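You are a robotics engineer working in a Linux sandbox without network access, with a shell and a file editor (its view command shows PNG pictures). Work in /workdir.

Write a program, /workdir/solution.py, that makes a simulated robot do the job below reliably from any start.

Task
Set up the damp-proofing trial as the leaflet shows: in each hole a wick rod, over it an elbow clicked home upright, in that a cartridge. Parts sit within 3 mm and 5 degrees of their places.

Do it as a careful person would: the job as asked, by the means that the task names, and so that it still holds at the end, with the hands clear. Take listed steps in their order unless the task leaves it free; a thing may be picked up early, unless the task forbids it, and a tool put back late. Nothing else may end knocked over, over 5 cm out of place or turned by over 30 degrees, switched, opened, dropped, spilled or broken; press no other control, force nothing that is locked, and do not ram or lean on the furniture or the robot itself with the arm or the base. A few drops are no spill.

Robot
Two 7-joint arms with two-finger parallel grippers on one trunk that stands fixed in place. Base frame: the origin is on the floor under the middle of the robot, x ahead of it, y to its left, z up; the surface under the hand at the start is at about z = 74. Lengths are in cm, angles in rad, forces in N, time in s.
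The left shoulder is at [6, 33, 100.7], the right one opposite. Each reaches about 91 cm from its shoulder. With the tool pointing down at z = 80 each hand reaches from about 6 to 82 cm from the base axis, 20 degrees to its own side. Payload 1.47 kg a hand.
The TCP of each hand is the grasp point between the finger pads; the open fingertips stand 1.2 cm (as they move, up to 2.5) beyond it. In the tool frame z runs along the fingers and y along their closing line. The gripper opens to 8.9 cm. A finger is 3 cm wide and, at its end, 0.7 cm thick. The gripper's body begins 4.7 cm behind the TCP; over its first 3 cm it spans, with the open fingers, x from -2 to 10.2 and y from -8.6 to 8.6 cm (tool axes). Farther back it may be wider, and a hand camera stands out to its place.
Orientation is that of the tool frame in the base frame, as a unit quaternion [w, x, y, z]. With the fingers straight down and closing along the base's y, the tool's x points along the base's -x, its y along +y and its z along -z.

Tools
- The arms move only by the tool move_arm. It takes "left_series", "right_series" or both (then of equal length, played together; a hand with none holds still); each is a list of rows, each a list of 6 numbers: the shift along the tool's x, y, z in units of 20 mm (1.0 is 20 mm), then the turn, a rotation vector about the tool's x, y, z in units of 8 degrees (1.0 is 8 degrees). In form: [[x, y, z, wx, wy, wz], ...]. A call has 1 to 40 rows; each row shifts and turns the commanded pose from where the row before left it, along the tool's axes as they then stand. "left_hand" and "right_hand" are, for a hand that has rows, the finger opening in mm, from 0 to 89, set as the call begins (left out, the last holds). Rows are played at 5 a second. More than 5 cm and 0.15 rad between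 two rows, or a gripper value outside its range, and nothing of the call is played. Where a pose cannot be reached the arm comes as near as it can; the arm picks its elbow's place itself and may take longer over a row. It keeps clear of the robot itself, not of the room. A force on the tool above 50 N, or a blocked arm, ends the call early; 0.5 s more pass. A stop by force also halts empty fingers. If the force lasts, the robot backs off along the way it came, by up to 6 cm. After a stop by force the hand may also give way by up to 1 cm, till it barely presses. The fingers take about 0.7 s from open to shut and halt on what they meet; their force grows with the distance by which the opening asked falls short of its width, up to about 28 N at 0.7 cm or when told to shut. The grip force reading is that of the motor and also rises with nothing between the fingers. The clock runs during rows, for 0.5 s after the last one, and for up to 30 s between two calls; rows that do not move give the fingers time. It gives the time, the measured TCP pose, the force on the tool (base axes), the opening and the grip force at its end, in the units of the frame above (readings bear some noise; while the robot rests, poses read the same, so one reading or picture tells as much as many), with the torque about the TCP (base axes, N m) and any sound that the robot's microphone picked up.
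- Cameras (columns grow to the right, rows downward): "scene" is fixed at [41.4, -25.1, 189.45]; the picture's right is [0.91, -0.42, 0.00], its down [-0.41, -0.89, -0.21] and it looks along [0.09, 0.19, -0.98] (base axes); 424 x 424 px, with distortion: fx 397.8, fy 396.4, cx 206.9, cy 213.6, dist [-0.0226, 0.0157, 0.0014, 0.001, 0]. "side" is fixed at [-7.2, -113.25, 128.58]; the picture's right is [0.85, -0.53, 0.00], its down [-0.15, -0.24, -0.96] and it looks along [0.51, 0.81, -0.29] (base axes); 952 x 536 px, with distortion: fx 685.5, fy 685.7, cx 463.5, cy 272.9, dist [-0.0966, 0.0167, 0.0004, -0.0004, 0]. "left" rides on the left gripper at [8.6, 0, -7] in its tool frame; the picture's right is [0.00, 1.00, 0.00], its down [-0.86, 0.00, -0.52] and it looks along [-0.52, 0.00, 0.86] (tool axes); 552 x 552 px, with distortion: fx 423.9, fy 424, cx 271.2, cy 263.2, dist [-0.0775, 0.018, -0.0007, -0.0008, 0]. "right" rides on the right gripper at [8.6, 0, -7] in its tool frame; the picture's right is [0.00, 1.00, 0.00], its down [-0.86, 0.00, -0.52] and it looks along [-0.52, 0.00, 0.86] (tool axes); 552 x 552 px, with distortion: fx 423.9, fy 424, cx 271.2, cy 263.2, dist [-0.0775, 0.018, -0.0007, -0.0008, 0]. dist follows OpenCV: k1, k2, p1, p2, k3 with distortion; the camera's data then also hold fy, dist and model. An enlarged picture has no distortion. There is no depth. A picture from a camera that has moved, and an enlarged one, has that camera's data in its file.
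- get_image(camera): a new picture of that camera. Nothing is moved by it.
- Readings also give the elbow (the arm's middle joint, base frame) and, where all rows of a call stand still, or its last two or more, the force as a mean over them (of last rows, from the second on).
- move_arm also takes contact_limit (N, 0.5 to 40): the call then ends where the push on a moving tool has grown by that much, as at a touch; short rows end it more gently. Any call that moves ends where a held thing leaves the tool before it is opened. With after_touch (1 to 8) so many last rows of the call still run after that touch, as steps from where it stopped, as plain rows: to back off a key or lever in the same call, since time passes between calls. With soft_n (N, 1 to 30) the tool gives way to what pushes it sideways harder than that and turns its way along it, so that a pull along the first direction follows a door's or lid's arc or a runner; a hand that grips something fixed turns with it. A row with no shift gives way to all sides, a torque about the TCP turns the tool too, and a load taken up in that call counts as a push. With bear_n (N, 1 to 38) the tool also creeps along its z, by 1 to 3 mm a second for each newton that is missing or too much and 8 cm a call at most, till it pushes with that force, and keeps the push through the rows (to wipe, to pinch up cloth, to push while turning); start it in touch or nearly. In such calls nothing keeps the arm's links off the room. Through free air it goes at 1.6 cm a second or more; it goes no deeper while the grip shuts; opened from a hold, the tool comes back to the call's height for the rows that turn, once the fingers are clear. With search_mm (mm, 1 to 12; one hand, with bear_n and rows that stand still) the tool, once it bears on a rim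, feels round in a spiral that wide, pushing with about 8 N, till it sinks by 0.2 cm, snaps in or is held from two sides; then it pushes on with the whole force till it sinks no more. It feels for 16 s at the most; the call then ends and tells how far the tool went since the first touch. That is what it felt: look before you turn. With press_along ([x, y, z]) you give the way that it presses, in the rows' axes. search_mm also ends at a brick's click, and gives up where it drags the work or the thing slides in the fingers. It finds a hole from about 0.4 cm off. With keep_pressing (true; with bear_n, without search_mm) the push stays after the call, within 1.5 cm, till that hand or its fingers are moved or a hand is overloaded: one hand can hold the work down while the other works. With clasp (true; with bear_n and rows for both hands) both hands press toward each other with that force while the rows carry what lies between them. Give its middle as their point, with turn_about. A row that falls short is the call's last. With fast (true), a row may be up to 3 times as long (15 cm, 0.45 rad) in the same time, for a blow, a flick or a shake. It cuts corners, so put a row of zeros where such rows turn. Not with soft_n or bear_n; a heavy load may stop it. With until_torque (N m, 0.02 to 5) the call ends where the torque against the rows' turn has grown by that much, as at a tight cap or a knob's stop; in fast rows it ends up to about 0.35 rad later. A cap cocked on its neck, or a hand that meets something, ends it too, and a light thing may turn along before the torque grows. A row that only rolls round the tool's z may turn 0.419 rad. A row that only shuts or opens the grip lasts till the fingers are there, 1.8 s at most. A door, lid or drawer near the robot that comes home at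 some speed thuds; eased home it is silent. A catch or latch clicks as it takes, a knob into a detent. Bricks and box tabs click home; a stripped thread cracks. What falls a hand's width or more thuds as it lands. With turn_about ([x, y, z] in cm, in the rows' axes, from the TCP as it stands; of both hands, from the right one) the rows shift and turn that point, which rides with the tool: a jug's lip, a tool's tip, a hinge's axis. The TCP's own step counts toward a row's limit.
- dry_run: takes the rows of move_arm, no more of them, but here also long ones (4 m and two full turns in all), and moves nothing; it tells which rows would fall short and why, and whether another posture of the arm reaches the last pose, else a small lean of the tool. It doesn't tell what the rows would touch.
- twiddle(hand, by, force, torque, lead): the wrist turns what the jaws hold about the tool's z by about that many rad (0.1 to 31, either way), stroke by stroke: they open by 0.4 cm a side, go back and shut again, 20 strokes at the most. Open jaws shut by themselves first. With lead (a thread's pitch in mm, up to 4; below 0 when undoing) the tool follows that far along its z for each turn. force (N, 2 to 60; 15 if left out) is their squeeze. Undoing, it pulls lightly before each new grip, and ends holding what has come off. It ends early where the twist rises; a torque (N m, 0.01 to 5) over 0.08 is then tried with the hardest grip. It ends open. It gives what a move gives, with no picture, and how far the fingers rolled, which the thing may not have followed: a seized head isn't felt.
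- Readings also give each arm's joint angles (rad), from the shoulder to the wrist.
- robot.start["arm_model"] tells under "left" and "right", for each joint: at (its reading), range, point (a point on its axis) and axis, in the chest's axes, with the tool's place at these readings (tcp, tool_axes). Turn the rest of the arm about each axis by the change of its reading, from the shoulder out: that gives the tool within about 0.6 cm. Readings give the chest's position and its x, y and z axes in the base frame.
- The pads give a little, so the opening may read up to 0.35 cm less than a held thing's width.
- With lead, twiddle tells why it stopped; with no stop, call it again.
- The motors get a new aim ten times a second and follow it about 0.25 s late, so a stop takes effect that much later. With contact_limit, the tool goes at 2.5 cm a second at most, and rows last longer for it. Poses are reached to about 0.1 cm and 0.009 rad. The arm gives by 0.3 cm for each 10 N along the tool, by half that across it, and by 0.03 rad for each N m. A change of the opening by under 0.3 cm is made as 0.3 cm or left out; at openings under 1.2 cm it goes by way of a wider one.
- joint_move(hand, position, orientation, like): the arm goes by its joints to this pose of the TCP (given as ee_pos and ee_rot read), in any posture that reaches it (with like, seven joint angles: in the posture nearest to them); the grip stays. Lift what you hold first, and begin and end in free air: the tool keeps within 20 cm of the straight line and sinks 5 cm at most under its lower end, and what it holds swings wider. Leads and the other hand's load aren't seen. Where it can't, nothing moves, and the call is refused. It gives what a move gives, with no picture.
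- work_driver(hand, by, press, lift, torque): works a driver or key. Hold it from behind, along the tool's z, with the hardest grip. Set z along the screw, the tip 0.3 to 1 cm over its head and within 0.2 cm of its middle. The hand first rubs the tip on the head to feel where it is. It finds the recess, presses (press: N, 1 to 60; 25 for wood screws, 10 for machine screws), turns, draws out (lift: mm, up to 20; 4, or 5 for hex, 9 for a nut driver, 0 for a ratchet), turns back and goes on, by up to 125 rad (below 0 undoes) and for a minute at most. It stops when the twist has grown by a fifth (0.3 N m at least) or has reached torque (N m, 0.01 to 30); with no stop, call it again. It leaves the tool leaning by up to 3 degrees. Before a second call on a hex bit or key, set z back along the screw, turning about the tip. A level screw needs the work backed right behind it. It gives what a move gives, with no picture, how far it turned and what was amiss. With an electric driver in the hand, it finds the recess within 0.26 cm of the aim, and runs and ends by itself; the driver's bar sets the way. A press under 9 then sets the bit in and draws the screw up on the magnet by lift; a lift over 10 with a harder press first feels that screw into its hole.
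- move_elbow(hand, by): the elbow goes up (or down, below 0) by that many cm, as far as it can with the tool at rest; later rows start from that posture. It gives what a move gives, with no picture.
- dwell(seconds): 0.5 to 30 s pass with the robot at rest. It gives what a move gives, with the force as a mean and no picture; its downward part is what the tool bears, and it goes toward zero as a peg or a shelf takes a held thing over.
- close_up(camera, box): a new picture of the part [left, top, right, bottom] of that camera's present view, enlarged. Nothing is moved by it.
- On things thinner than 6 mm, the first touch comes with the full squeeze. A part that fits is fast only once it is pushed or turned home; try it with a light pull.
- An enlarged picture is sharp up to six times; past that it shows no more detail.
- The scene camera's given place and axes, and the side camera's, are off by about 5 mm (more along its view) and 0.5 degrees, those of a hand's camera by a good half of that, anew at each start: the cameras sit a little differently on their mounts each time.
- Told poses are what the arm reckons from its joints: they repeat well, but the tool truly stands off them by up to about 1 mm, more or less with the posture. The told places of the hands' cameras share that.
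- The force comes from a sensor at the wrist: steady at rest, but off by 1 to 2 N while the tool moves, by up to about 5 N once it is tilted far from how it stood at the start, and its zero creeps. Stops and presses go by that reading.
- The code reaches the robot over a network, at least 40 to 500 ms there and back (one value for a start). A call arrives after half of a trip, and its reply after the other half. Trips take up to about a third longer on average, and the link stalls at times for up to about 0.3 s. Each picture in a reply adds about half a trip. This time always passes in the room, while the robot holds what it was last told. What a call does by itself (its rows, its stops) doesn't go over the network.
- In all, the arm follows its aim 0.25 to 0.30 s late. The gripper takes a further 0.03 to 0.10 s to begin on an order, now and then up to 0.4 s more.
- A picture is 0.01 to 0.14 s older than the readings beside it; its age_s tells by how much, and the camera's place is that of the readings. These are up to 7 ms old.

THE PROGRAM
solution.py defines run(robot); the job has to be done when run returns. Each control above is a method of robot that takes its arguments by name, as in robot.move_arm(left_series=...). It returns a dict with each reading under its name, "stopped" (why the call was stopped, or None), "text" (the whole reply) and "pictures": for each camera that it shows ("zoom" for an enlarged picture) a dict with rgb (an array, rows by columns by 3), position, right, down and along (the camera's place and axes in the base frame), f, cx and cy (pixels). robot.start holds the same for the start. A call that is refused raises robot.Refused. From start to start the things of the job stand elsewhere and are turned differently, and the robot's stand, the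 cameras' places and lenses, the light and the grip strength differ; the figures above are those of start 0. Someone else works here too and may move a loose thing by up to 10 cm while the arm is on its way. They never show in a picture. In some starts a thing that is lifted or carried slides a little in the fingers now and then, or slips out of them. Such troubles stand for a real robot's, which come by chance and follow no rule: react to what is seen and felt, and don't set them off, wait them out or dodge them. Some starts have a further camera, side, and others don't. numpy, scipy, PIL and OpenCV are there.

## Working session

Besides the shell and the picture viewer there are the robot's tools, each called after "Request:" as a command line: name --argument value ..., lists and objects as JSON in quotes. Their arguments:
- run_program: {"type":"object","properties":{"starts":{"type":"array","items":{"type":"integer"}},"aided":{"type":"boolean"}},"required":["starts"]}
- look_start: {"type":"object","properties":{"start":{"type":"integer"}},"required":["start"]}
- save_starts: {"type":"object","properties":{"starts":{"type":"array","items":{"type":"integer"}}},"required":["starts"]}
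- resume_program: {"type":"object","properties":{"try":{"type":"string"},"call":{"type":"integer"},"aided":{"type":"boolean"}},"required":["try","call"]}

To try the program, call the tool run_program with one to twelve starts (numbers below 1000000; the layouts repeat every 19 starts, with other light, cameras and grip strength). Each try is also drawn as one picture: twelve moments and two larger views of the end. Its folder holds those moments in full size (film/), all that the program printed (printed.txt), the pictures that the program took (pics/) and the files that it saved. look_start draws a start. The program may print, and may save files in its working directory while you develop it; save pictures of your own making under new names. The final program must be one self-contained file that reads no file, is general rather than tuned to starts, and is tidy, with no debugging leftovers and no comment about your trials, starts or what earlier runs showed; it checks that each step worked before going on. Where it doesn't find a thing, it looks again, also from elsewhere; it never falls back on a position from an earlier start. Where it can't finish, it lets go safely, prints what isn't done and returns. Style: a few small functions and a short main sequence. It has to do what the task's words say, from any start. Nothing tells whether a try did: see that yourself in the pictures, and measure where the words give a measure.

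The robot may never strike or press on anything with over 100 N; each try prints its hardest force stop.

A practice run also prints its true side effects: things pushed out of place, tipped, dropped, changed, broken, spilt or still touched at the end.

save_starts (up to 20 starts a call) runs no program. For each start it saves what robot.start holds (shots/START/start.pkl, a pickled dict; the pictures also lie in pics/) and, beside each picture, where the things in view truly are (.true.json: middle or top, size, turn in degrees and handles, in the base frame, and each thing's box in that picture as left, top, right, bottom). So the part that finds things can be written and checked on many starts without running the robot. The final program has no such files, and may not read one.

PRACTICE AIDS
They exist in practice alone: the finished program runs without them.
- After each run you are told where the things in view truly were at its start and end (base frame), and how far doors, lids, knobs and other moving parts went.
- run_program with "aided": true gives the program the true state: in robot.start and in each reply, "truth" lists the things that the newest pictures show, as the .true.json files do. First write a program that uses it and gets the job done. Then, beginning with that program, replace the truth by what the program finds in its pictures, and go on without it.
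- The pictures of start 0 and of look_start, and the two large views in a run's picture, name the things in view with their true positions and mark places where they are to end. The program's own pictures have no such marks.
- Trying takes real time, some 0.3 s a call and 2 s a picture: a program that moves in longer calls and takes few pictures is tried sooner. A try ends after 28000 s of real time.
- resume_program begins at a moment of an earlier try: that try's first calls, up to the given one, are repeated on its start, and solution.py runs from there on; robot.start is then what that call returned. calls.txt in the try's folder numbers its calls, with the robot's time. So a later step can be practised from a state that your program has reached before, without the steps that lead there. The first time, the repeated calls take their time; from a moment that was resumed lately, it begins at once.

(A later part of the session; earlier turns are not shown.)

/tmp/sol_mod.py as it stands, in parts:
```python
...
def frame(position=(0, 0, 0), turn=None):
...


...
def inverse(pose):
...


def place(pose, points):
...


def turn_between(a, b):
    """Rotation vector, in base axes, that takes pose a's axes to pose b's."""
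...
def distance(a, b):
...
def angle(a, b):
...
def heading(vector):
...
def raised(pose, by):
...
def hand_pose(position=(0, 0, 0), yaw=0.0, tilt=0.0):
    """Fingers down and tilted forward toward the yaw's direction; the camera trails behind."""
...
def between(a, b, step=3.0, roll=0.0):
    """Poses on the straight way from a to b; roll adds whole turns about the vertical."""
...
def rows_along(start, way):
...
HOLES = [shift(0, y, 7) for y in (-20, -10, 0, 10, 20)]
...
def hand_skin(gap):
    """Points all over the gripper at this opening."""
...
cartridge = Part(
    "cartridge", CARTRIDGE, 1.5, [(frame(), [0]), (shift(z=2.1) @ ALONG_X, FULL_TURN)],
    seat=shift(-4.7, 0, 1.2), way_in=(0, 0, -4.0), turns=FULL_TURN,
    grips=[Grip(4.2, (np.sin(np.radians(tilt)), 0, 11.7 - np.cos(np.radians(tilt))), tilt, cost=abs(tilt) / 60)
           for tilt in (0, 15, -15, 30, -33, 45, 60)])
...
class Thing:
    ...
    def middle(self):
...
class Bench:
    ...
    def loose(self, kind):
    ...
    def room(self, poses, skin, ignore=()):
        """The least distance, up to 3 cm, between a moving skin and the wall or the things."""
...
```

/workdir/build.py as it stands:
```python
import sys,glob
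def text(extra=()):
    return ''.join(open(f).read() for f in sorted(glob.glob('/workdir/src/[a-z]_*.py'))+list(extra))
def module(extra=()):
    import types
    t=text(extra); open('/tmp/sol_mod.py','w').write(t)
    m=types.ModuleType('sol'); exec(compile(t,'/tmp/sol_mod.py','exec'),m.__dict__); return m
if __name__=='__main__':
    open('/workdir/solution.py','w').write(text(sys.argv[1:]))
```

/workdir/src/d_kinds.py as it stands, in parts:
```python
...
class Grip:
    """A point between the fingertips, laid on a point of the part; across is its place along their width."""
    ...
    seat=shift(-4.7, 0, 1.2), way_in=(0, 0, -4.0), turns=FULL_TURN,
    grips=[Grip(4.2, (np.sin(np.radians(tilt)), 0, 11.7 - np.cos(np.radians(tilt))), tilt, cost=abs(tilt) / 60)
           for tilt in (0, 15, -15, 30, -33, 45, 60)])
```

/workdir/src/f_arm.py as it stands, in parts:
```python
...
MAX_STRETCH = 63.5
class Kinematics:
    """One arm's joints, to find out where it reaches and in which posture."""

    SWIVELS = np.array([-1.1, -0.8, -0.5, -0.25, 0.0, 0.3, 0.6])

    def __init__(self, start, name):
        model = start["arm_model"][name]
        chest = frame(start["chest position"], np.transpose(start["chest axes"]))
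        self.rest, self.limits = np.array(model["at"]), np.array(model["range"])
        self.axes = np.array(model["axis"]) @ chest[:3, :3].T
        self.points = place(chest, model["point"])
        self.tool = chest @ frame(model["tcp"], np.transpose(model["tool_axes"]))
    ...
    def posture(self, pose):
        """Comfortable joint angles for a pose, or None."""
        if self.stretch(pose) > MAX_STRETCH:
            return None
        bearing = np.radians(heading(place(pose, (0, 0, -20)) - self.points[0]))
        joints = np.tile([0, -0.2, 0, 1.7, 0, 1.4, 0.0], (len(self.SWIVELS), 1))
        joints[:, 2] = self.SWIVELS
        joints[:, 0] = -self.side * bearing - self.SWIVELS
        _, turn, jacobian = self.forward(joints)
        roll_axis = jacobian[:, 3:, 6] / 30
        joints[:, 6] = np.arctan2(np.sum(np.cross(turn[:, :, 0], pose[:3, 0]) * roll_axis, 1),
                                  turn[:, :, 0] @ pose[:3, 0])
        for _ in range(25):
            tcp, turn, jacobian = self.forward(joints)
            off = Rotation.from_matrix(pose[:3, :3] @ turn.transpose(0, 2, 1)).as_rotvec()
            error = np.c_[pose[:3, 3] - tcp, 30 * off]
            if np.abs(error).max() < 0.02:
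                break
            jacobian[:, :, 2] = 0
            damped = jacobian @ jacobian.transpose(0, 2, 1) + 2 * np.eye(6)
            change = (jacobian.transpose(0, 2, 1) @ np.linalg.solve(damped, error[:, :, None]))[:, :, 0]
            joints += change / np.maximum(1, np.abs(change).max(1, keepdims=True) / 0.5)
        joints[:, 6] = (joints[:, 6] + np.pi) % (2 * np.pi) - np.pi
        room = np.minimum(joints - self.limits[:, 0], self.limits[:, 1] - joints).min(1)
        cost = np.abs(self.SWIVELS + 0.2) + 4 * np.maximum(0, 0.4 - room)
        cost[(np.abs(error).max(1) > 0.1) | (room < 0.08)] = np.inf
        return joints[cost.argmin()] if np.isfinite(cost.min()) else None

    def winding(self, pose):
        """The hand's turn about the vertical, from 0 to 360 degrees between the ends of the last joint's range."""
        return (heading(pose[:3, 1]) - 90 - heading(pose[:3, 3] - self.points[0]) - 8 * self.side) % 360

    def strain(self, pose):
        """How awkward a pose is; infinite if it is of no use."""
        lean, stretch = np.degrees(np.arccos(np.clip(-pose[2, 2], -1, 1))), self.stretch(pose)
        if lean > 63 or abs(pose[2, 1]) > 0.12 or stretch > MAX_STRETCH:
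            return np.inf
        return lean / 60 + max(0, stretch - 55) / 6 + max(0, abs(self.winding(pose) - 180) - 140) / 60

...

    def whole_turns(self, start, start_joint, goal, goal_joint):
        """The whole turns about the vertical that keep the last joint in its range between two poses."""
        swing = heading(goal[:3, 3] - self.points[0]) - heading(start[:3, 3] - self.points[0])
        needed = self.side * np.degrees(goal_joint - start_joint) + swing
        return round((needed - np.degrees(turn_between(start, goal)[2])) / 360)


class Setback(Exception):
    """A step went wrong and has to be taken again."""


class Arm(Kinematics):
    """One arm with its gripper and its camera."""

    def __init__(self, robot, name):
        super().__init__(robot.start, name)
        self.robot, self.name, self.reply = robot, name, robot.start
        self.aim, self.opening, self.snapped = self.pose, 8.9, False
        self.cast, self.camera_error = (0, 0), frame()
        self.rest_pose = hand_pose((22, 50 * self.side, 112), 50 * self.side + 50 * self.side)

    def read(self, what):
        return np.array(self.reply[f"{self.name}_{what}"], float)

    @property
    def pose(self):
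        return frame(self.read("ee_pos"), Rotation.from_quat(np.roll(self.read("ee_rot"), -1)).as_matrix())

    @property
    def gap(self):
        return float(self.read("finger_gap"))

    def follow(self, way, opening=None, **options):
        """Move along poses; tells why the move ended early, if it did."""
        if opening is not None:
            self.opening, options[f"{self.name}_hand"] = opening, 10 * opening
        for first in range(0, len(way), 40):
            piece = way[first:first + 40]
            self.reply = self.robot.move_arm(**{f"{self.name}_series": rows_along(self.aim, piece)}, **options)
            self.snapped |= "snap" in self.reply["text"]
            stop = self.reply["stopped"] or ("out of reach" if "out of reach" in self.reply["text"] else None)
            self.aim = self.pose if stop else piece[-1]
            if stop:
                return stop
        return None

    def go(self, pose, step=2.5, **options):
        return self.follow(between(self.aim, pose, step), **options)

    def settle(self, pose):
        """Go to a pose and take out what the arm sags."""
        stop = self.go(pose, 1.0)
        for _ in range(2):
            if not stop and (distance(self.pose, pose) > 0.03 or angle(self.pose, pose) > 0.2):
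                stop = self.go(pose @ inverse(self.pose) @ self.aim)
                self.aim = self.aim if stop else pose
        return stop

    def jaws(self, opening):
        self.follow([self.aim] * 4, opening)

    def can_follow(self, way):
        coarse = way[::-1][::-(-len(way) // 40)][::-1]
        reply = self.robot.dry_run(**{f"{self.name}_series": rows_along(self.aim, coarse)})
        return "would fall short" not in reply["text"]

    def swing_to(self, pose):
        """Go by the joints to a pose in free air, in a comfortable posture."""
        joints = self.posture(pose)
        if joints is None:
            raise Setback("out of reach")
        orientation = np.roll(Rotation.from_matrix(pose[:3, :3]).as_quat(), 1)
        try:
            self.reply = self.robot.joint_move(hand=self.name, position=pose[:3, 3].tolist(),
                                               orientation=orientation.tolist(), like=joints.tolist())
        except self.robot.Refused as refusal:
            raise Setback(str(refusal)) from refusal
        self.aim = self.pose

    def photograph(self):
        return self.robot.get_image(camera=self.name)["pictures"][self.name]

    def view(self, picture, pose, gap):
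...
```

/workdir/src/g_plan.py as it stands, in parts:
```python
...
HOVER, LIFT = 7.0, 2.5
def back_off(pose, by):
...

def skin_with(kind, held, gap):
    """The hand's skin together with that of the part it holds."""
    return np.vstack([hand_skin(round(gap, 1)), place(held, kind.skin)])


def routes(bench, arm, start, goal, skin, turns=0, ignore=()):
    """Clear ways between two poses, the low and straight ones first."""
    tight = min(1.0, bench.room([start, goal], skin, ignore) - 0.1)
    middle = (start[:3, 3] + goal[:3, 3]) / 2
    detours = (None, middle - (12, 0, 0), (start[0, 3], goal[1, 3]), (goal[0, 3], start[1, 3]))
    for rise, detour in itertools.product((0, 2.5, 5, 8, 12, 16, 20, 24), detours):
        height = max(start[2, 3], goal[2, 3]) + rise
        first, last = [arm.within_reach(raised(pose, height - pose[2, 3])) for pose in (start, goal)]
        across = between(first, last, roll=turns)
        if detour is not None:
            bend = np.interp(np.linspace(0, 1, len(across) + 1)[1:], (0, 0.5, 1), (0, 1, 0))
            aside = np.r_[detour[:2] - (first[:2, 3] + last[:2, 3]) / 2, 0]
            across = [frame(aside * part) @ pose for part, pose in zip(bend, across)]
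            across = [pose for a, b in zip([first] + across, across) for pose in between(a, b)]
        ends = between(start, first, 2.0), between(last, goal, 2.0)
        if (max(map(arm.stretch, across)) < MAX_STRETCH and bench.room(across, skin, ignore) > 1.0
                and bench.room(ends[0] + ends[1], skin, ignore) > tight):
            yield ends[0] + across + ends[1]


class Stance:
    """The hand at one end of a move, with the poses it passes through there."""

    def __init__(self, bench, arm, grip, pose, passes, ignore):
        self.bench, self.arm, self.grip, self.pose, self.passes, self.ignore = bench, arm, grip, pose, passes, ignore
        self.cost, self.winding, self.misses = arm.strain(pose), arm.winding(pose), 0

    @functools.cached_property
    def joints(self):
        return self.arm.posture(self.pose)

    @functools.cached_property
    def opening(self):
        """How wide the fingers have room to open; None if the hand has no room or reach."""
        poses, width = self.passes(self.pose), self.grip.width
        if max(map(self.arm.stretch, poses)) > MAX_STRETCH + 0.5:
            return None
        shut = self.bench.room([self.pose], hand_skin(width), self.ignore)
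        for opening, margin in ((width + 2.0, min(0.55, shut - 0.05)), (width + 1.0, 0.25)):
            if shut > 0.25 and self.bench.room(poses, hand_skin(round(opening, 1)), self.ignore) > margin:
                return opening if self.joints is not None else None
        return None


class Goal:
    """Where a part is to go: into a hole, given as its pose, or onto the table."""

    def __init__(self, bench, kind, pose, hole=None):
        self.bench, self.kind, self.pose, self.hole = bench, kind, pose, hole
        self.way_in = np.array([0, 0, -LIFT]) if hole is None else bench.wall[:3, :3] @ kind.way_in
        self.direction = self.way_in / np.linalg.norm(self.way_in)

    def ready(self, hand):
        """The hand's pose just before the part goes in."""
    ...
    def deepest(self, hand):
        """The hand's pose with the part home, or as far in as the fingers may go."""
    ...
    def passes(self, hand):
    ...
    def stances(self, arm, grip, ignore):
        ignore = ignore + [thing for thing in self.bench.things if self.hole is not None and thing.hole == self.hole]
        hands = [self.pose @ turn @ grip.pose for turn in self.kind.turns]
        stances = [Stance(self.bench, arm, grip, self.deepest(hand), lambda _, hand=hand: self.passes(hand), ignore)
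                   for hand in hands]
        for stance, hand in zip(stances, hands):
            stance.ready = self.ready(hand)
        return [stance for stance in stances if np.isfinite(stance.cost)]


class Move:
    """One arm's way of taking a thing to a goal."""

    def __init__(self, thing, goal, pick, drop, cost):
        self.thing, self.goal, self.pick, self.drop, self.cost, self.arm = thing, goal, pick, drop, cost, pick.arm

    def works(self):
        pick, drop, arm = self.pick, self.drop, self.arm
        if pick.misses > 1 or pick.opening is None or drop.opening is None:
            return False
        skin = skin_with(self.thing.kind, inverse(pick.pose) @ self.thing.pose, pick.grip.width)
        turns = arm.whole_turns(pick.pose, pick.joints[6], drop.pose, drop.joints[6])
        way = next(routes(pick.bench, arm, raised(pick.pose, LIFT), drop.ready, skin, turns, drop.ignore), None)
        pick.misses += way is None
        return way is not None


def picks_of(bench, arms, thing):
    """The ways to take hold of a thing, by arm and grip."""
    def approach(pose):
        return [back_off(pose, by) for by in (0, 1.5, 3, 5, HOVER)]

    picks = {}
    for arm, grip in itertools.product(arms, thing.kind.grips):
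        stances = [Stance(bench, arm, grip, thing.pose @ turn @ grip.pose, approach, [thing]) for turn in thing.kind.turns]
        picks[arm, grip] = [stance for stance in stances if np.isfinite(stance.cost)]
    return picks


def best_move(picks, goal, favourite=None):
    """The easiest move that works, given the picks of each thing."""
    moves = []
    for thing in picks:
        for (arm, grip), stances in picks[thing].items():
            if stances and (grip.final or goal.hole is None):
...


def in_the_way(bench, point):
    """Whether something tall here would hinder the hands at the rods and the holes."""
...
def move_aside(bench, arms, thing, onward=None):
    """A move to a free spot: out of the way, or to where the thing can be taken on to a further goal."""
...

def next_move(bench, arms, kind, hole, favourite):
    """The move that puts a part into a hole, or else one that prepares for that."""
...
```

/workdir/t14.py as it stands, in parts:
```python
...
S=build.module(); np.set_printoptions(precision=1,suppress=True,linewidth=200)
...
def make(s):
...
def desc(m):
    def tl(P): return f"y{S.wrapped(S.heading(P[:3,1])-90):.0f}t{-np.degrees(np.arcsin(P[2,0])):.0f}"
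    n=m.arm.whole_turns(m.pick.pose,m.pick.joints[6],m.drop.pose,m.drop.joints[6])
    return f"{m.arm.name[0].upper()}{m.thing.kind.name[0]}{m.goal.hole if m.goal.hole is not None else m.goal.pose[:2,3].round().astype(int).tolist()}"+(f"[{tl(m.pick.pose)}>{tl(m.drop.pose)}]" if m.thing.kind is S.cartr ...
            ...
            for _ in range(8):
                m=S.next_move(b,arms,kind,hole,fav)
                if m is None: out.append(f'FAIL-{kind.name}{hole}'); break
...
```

View /workdir/v/a.png

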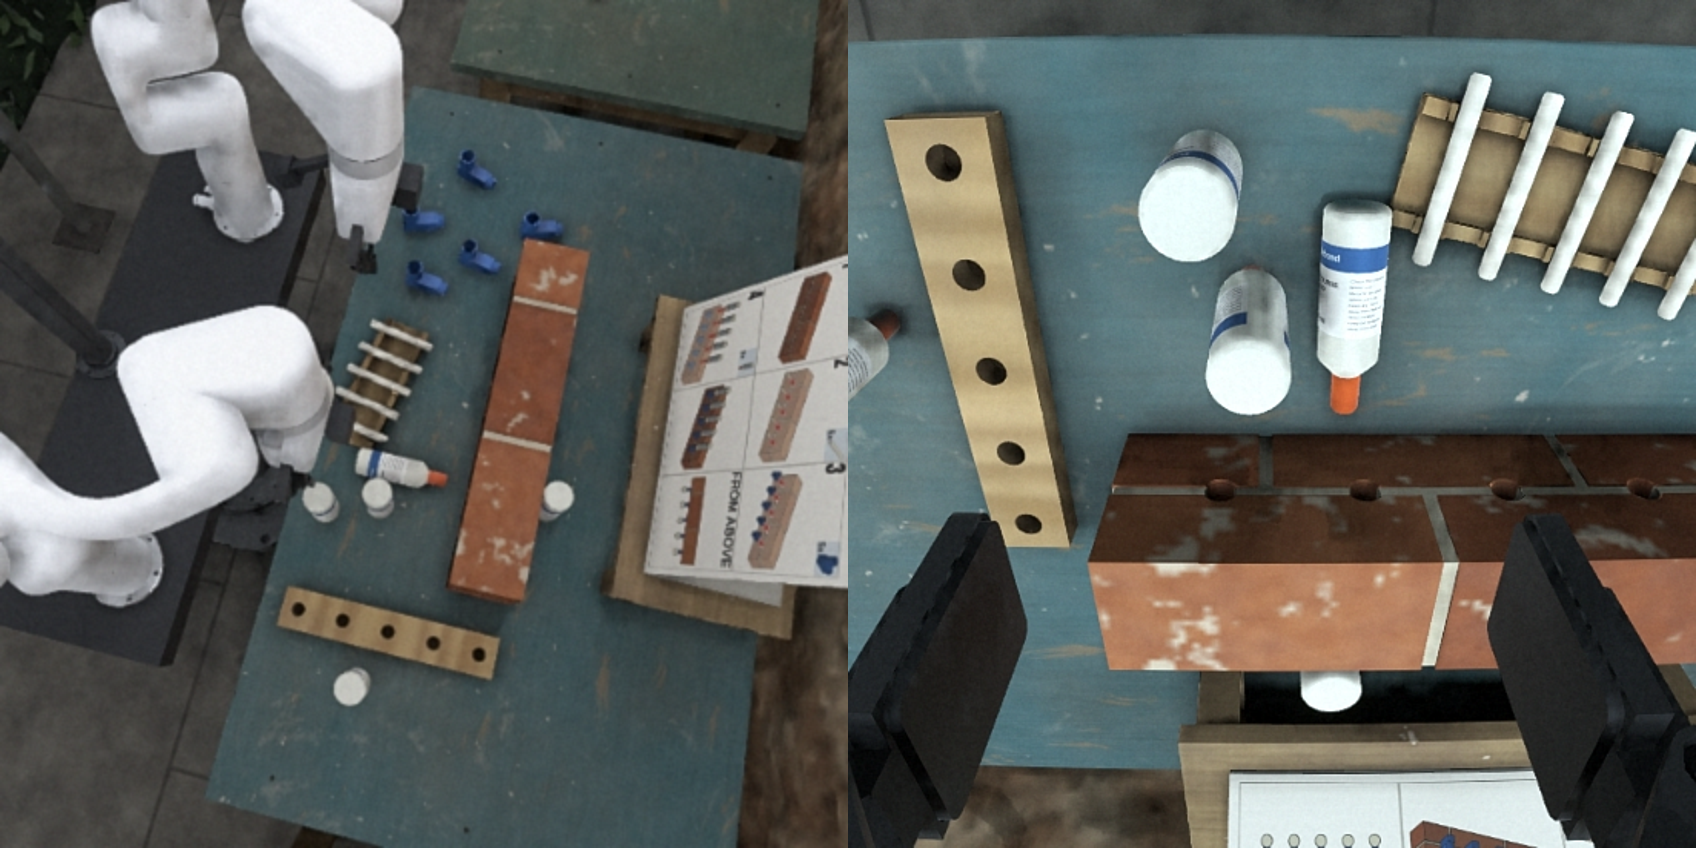

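```bash
cd /workdir
python3 - <<'E'
p='src/f_arm.py'; t=open(p).read()
t=t.replace("SWIVELS = np.array([-1.1, -0.8, -0.5, -0.25, 0.0, 0.3, 0.6])","SWIVELS = np.array([-1.1, -0.8, -0.5, -0.25, 0.0, 0.3, 0.6])")
old=t[t.index("        room = np.minimum(joints - self.limits"):t.index("    def strain(")]
new='''        room = np.minimum(joints - self.limits[:, 0], self.limits[:, 1] - joints)
        cost = np.abs(self.SWIVELS + 0.2) + 4 * np.maximum(0, 0.4 - room.min(1))
        cost[(np.abs(error).max(1) > 0.1) | (room[:, :6].min(1) < 0.08)] = np.inf
        return np.clip(joints[cost.argmin()], *self.limits.T) if np.isfinite(cost.min()) else None

    def bearing(self, pose):
        return heading(pose[:3, 3] - self.points[0])

    def winding(self, pose):
        """The hand's turn about the vertical, from 0 to 360 degrees between the ends of the last joint's range."""
        return (heading(pose[:3, 1]) - 90 - self.bearing(pose)) % 360

'''
t=t.replace(old,new)
old=t[t.index("    def whole_turns("):t.index("class Setback")]
new='''    def whole_turns(self, start, goal, last_joint=None):
        """The whole turns about the vertical that keep the last joint in its range between two poses."""
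        begin = self.winding(start)
        if last_joint is not None:
            begin += 360 * round((180 + self.side * np.degrees(last_joint) - begin) / 360)
        ends = [end for end in self.winding(goal) + np.array([-360, 0, 360]) if abs(end - 180) < 186]
        needed = min(ends, key=lambda end: abs(end - begin)) - begin + self.bearing(goal) - self.bearing(start)
        return round((needed - np.degrees(turn_between(start, goal)[2])) / 360)


'''
t=t.replace(old,new)
old=t[t.index("class Arm("):t.index("    def photograph")]
new='''class Arm(Kinematics):
    """One arm with its gripper and its camera."""

    def __init__(self, robot, name):
        super().__init__(robot.start, name)
        self.robot, self.name, self.reply = robot, name, robot.start
        self.cast, self.camera_error, self.wall, self.snapped = (0, 0), frame(), None, False
        self.rest_pose = hand_pose((24, 50 * self.side, 112), 90 * self.side)

    def read(self, what):
        return np.array(self.reply[f"{self.name}_{what}"], float)

    @property
    def pose(self):
        return frame(self.read("ee_pos"), Rotation.from_quat(np.roll(self.read("ee_rot"), -1)).as_matrix())

    @property
    def gap(self):
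        return float(self.read("finger_gap"))

    @property
    def resting(self):
        return distance(self.pose, self.rest_pose) < 3

    def follow(self, way, **options):
        """Move along poses; tells why the move ended early, if it did."""
        for first in range(0, len(way), 40):
            rows = rows_along(([self.pose] + way)[first], way[first:first + 40])
            self.reply = self.robot.move_arm(**{f"{self.name}_series": rows}, **options)
            self.snapped |= "snap" in self.reply["text"]
            if self.reply["stopped"] or "out of reach" in self.reply["text"]:
                return self.reply["stopped"] or "out of reach"
        return None

    def go(self, pose, step=2.0, **options):
        return self.follow(between(self.pose, pose, step), **options)

    def settle(self, pose):
        """Go to a pose and take out what the arm sags."""
        for _ in range(3):
            if distance(self.pose, pose) > 0.04 or angle(self.pose, pose) > 0.2:
                insist(self.go(pose, 1.0))

    def jaws(self, opening):
        self.follow([self.pose] * 4, **{f"{self.name}_hand": 10 * opening})

    def can_follow(self, way):
        coarse = way[::-1][::-(-len(way) // 40)][::-1]
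        reply = self.robot.dry_run(**{f"{self.name}_series": rows_along(self.pose, coarse)})
        return "would fall short" not in reply["text"]

    def swing_to(self, pose):
        """Go by the joints to a pose in free air, in a comfortable posture."""
        joints = self.posture(pose)
        orientation = np.roll(Rotation.from_matrix(pose[:3, :3]).as_quat(), 1)
        like = {} if joints is None else {"like": joints.tolist()}
        try:
            self.reply = self.robot.joint_move(hand=self.name, position=pose[:3, 3].tolist(),
                                               orientation=orientation.tolist(), **like)
        except self.robot.Refused as refusal:
            raise Setback(str(refusal)) from refusal
        insist(self.reply["stopped"])

'''
t=t.replace(old,new)
t=t.replace('''    """A step went wrong and has to be taken again."""
''','''    """A step went wrong and has to be taken again."""


def insist(stop):
    """Take a move that ended early as a setback."""
    if stop:
        raise Setback(stop)
''')
open(p,'w').write(t)

p='src/g_plan.py'; t=open(p).read()
t=t.replace("yield ends[0] + across + ends[1]","yield ends[0] + [first] + across + [last] + ends[1]")
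old=t[t.index("class Stance:"):t.index("class Goal:")]
new='''class Stance:
    """The hand at one end of a move; turn tells which way round it holds a part that looks the same both ways."""

    def __init__(self, bench, arm, grip, turn, pose, passes, ignore):
        self.bench, self.arm, self.grip, self.turn, self.pose = bench, arm, grip, turn, pose
        self.passes, self.ignore, self.cost, self.winding = passes, ignore, arm.strain(pose), arm.winding(pose)
        self.misses = 0

    @functools.cached_property
    def opening(self):
        """How wide the fingers have room to open; None if the hand has no room or reach."""
        poses, width = self.passes(), self.grip.width
        if max(map(self.arm.stretch, poses)) > MAX_STRETCH + 0.5:
            return None
        shut = self.bench.room([self.pose], hand_skin(width), self.ignore)
        for opening, margin in ((width + 2.0, min(0.55, shut - 0.05)), (width + 1.0, 0.25)):
            if shut > 0.25 and self.bench.room(poses, hand_skin(round(opening, 1)), self.ignore) > margin:
                return opening if self.arm.posture(self.pose) is not None else None
        return None


'''
t=t.replace(old,new)
old=t[t.index("        hands = [self.pose @ turn"):t.index("def best_move")]
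new='''        hands = [self.pose @ turn @ grip.pose for turn in self.kind.turns]
        stances = [Stance(self.bench, arm, grip, turn, self.deepest(hand), functools.partial(self.passes, hand), ignore)
                   for turn, hand in zip(self.kind.turns, hands)]
        return [stance for stance in stances if np.isfinite(stance.cost)]


class Move:
    """One arm's way of taking a thing to a goal."""

    def __init__(self, thing, goal, pick, drop, cost):
        self.thing, self.goal, self.pick, self.drop, self.cost = thing, goal, pick, drop, cost
        self.bench, self.arm, self.grip, self.kind = pick.bench, pick.arm, pick.grip, thing.kind
        self.held = inverse(self.grip.pose)

    def skin(self):
        """The hand's skin together with that of the part it holds."""
        return np.vstack([hand_skin(self.grip.width), place(self.held, self.kind.skin)])

    def target(self):
        """The part's last pose, as this arm reckons."""
        as_gauged = frame() if self.goal.hole is None or self.arm.wall is None else self.arm.wall @ inverse(self.bench.wall)
        return as_gauged @ self.goal.pose @ self.drop.turn

    def hand(self):
        """The hand's pose with the part at its goal."""
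        return self.target() @ inverse(self.held)

    def works(self):
        if self.pick.misses > 1 or self.pick.opening is None or self.drop.opening is None:
            return False
        start, end = raised(self.pick.pose, LIFT), self.goal.ready(self.hand())
        way = next(routes(self.bench, self.arm, start, end, self.skin(), self.drop.ignore), None)
        self.pick.misses += way is None
        return way is not None


def approach(pose):
    return [back_off(pose, by) for by in (0, 1.5, 3, 5, HOVER)]


def picks_of(bench, arms, thing):
    """The ways to take hold of a thing, by arm and grip."""
    picks = {}
    for arm, grip in itertools.product(arms, thing.kind.grips):
        hands = [thing.pose @ turn @ grip.pose for turn in thing.kind.turns]
        stances = [Stance(bench, arm, grip, turn, hand, functools.partial(approach, hand), [thing])
                   for turn, hand in zip(thing.kind.turns, hands)]
        picks[arm, grip] = [stance for stance in stances if np.isfinite(stance.cost)]
    return picks


'''
t=t.replace(old,new)
old=t[t.index("def skin_with"):t.index("def routes")]
t=t.replace(old,'')
t=t.replace('''def routes(bench, arm, start, goal, skin, turns=0, ignore=()):
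    """Clear ways between two poses, the low and straight ones first."""
''','''def routes(bench, arm, start, goal, skin, ignore=(), last_joint=None):
    """Clear ways between two poses, the low and straight ones first."""
    turns = arm.whole_turns(start, goal, last_joint)
''')
old=t[t.index("def next_move"):]
new='''def hemmed_in(bench, thing):
    """Whether a thing stands so near the wall that the parts on it would bar the way to it."""
    x, y, _ = place(inverse(bench.wall), thing.middle())
    return x > -12 and abs(y) < 29 and thing.setbacks < 4


def moves_toward(bench, arms, goal, favourite):
    """Moves that put a part into a hole or prepare for that, the most urgent first; None for each that fails."""
    for thing in sorted(bench.loose(cartridge), key=lambda thing: thing.pose[1, 3]):
        if goal.kind is not cartridge and in_the_way(bench, thing.middle()) and thing.setbacks < 4:
            yield move_aside(bench, arms, thing)
    things = sorted(bench.loose(goal.kind), key=lambda thing: distance(thing.pose, goal.pose) + 80 * thing.setbacks)
    for group in ([thing for thing in things if hemmed_in(bench, thing) and goal.kind is not rod], things):
        yield best_move({thing: picks_of(bench, arms, thing) for thing in group}, goal, favourite)
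        for thing in group:
            yield move_aside(bench, arms, thing, goal)
'''
t=t.replace(old,new)
open(p,'w').write(t)

p='t14.py'; t=open(p).read()
t=t.replace("n=m.arm.whole_turns(m.pick.pose,m.pick.joints[6],m.drop.pose,m.drop.joints[6])","n=m.arm.whole_turns(m.pick.pose,m.drop.pose)")
t=t.replace("m=S.next_move(b,arms,kind,hole,fav)","m=next(filter(None,S.moves_toward(b,arms,S.Goal(b,kind,b.wall@S.HOLES[hole]@kind.seat,hole),fav)),None)")
open(p,'w').write(t)
E
(timeout 560 python3 t14.py 0 1 2 3 4 5 6 7 8 > v/p1.txt 2>&1 & timeout 560 python3 t14.py 9 10 11 12 13 14 15 16 17 18 > v/p2.txt 2>&1; wait); cat v/p1.txt v/p2.txt | sed 's/\[y[^]]*\]//g'
```

```text
0 4s 19 Rc[61, -45] Lc[75, 37] Lw4 Lw3 Lw2 Lw1 Rw0 Le[51, 31] Le4 Le3 Le2 Le1 Le[43, 25] Re0s61 Lc4 Rc3 Rc2 Rc1 Rc0
1 4s 17 Rc[53, -35] Rc[69, -21] Lw4 Lw3 Rw2 Rw1 Lw0 Le4 Le3@ Le2@ Le1@ Le0@ Lc4 Lc3 Rc2 Rc1 Rc0
2 37s 17 Rc[58, -45] Rc[74, -31] Lw4 Lw3 Lw2 Lw1 Rw0 Le4 Le3 Le2 Le1@ Le0@s61 Rc4s60 Rc3 Rc2 FAIL-cartridge1 FAIL-cartridge0
3 5s 19 Rc[57, -35] Rc[69, -35] Rc[79, -21]s60 Lw4@ Lw3 Lw2 Lw1 Lw0 Le4 Le3 Le2@ Le1@ Le[45, 23] Le0 Lc4 Rc3 Rc2 Rc1 Rc0
4 4s 20 Rc[68, -44] Rc[84, -26] Lc[80, 42] Lw4 Lw3 Lw2 Lw1 Rw0 Le[54, 30] Le4 Le3 Le2 Le1 Le[50, -8] Re0 Lc4 Rc3 Rc2 Rc1 Rc0
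5 4s 18 Rc[40, -38] Rc[74, -30] Lw4 Lw3 Rw2 Rw1 Lw0 Le4 Le3@ Le2@ Le1@ Le[40, -2] Le0 Rc4 Rc3 Rc2 Rc1 Rc0
6 4s 17 Rc[43, -45] Lw4 Rw3 Rw2 Rw1 Rw0 Le4@ Le3@ Le2@ Le[37, -5] Le1 Le0@ Rc4 Rc3 Rc2 Rc1 Rc0
7 4s 19 Rc[39, -45] Rc[51, -45] Lw4 Lw3 Lw2 Lw1 Lw0 Le4 Le3@ Le2@ Le[35, 27] Le1 Le[37, -17] Le0 Lc4 Rc3 Rc2 Rc1 Rc0
8 3s 17 Lc[68, 32] Lw4 Lw3 Lw2 Lw1 Rw0 Le[46, 24] Le4 Re3 Le2 Le1 Re0s62 Rc4 Lc3 Rc2 Rc1 Rc0
9 5s 19 Rc[71, -35] Rc[79, -21]s60 Lw4 Lw3 Lw2 Rw1 Rw0 Le[51, 41] Le4 Le3 Le2@ Le1@ Le[45, 5] Le0 Lc4 Rc3 Rc2 Rc1 Rc0
10 4s 18 Rc[79, -24] Lc[79, 70]s61 Lw4 Lw3 Lw2 Lw1 Lw0@ Le[53, 46] Le4 Le3 Le2@ Le1@ Le0@ Lc4 Lc3 Rc2 Rc1 Lc0s61
11 3s 17 Rc[40, -54] Rc[64, -44] Rw4 Rw3 Rw2 Rw1 Rw0 Re4 Le3 Le2@ Le1@ Le0@ Rc4 Rc3 Rc2 Rc1 Rc0
12 3s 18 Rc[41, -41] Rc[69, -21] Rc[59, -35] Lw4 Lw3 Rw2 Rw1 Lw0 Le4 Le3@ Le2@ Le1@ Le0@ Lc4 Rc3 Rc2 Rc1 Rc0
13 4s 19 Rc[50, -35] Lc[64, 53] Lw4@ Lw3 Lw2 Lw1 Lw0 Le[32, 25] Le4 Le3 Le2@ Le1@ Le[30, 21] Le0 Lc4 Rc3 Rc2 Rc1 Rc0
14 4s 19 Rc[56, -50] Rc[68, -50] Rc[74, -40] Lw4 Lw3 Lw2 Lw1 Rw0 Le4@ Le3 Le2@ Le1@ Le[38, -10] Re0 Rc4 Rc3 Rc2 Rc1 Rc0
15 4s 19 Rc[61, -45] Rc[69, -31] Lw4 Rw3 Rw2 Rw1 Rw0 Le4 Le3@ Le[43, 35] Le2@ Le[35, -7] Le1 Le0@ Rc4 Rc3 Rc2 Rc1 Rc0
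16 5s 20 Rc[66, -40] Rc[40, -46] Rc[74, -26] Lw4 Lw3 Rw2 Rw1 Rw0 Le[46, 32] Le4 Le3 Le2 Le1@ Le[44, 12] Le0 Rc4 Rc3 Rc2 Rc1 Rc0
17 5s 17 Rc[69, -42] Rc[79, -26] Lw4 Lw3 Lw2 Rw1 Rw0 Le4 Le3 Le2@ Le1@ Le0@s61 Rc4 Rc3 Rc2 Rc1 Rc0
18 4s 18 Rc[36, -50] Rc[66, -50] Lw4 Lw3 Lw2 Lw1 Rw0 Re4s61 Le3 Le2 Le1@ Le[42, -20] Re0 Rc4 Rc3 Rc2 Rc1 Rc0
```

```bash
cd /workdir && cat > t15.py <<'E'
from t14 import *
b,arms=make(2)
C=b.loose(S.cartridge)
b.things=[t for t in b.things if t not in (C[0],C[1])]
for e in C[2:4]:
    pk=S.picks_of(b,arms,e)
    for (a,g),sts in pk.items():
        for st in sts:
            ps=st.passes()
            print(e.middle(),a.name,S.cartridge.grips.index(g),round(S.heading(st.pose[:3,1])-90),st.pose[:3,3],round(st.cost,1),st.opening,round(max(map(a.stretch,ps)),1),round(b.room(ps,S.hand_skin(5.2),[e]),2),round(b.room(ps[:1],S.hand_skin(4.2),[e]),2)) if a.name=='right' and (b.room(ps[:1],S.hand_skin(4.2),[e])>-0.5 or e is C[3]) else None
E
python3 t15.py
```

```text
[68.4 -9.2 81.2] right 0 0 [68.4 -9.2 87. ] 1.2 6.2 61.8 0.67 0.61
[68.4 -9.2 81.2] right 0 15 [68.4 -9.2 87. ] 1.4 None 61.8 -0.04 0.09
[68.4 -9.2 81.2] right 0 30 [68.4 -9.2 87. ] 1.4 None 61.8 -0.7 -0.45
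[68.4 -9.2 81.2] right 0 -210 [68.4 -9.2 87. ] 0.9 None 61.8 -0.7 -0.45
[68.4 -9.2 81.2] right 0 -195 [68.4 -9.2 87. ] 0.9 None 61.8 -0.04 0.09
[68.4 -9.2 81.2] right 0 -180 [68.4 -9.2 87. ] 0.9 6.2 61.8 0.67 0.61
[68.4 -9.2 81.2] right 0 -165 [68.4 -9.2 87. ] 0.9 None 61.8 -0.04 0.09
[68.4 -9.2 81.2] right 0 -150 [68.4 -9.2 87. ] 0.9 None 61.8 -0.7 -0.45
[68.4 -9.2 81.2] right 0 -30 [68.4 -9.2 87. ] 0.9 None 61.8 -0.7 -0.45
[68.4 -9.2 81.2] right 0 -15 [68.4 -9.2 87. ] 0.9 None 61.8 -0.04 0.09
[68.4 -9.2 81.2] right 1 0 [68.1 -9.2 86.9] 0.6 None 53.8 -0.05 -0.01
[68.4 -9.2 81.2] right 1 15 [68.1 -9.3 86.9] 0.8 None 53.4 -0.52 -0.41
[68.4 -9.2 81.2] right 1 -15 [68.1 -9.1 86.9] 0.3 None 54.8 -0.52 -0.41
[68.4 -9.2 81.2] right 2 -195 [68.1 -9.1 86.9] 0.3 None 54.8 -0.52 -0.41
[68.4 -9.2 81.2] right 2 -180 [68.1 -9.2 86.9] 0.3 None 53.8 -0.05 -0.01
[68.4 -9.2 81.2] right 2 -165 [68.1 -9.3 86.9] 0.3 None 53.4 -0.52 -0.41
[45.1 -8.3 76.1] right 3 -180 [39.6 -8.3 76.7] 1.0 None 23.9 -0.31 -0.19
[45.1 -8.3 76.1] right 4 0 [39.6 -8.3 76.8] 1.0 None 23.8 -5.62 -5.62
[45.1 -8.3 76.1] right 5 -180 [39.8 -8.3 77. ] 0.7 None 24.1 -0.2 -0.17
[45.1 -8.3 76.1] right 6 -180 [40.  -8.3 77.2] 0.5 None 26.1 -0.14 0.02
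```

```bash
cd /workdir && python3 - <<'E'
p='src/d_kinds.py'; t=open(p).read()
old=t[t.index("    grips=[Grip(4.2"):]
new='''    grips=[Grip(4.2, (np.sin(np.radians(tilt)), 0, height - np.cos(np.radians(tilt))), tilt, cost=abs(tilt) / 60 + cost)
           for height, cost, tilts in ((11.7, 0, (0, 15, -15, 30, -33, 45, 60)), (9.0, 0.1, (45, 60)), (12.9, 0.6, (15, -15)))
           for tilt in tilts])
'''
t=t.replace(old,new); open(p,'w').write(t)
E
python3 t14.py 2 10
```

```text
2 4s 18 Rc[58, -45][y120t0>y75t0] Rc[74, -31][y-165t-15>y165t-15] Rc[72, -43][y-180t-30>y60t60] Lw4 Lw3 Lw2 Lw1 Rw0 Le4 Le3 Le2 Le1@ Le0@s61 Rc4[y-180t-15>y-135t-15]s61 Rc3[y165t-15>y-150t-15] Rc2[y-90t0>y-45t0] Rc1[y75t0>y120t0] Rc0[y135t-15>y165t-15]
10 4s 18 Rc[79, -24][y-150t-15>y-180t-15] Lc[79, 70][y165t-33>y-150t-33]s61 Lw4 Lw3 Lw2 Lw1 Lw0@ Le[53, 46][y107t0>y90t0] Le4 Le3 Le2@ Le1@ Le0@ Lc4[y-180t-33>y-150t-33] Lc3[y135t-33>y-180t-33] Rc2[y-180t-33>y-150t-33] Rc1[y-180t-15>y-150t-15] Lc0[y-150t-33>y135t-33]s61
```

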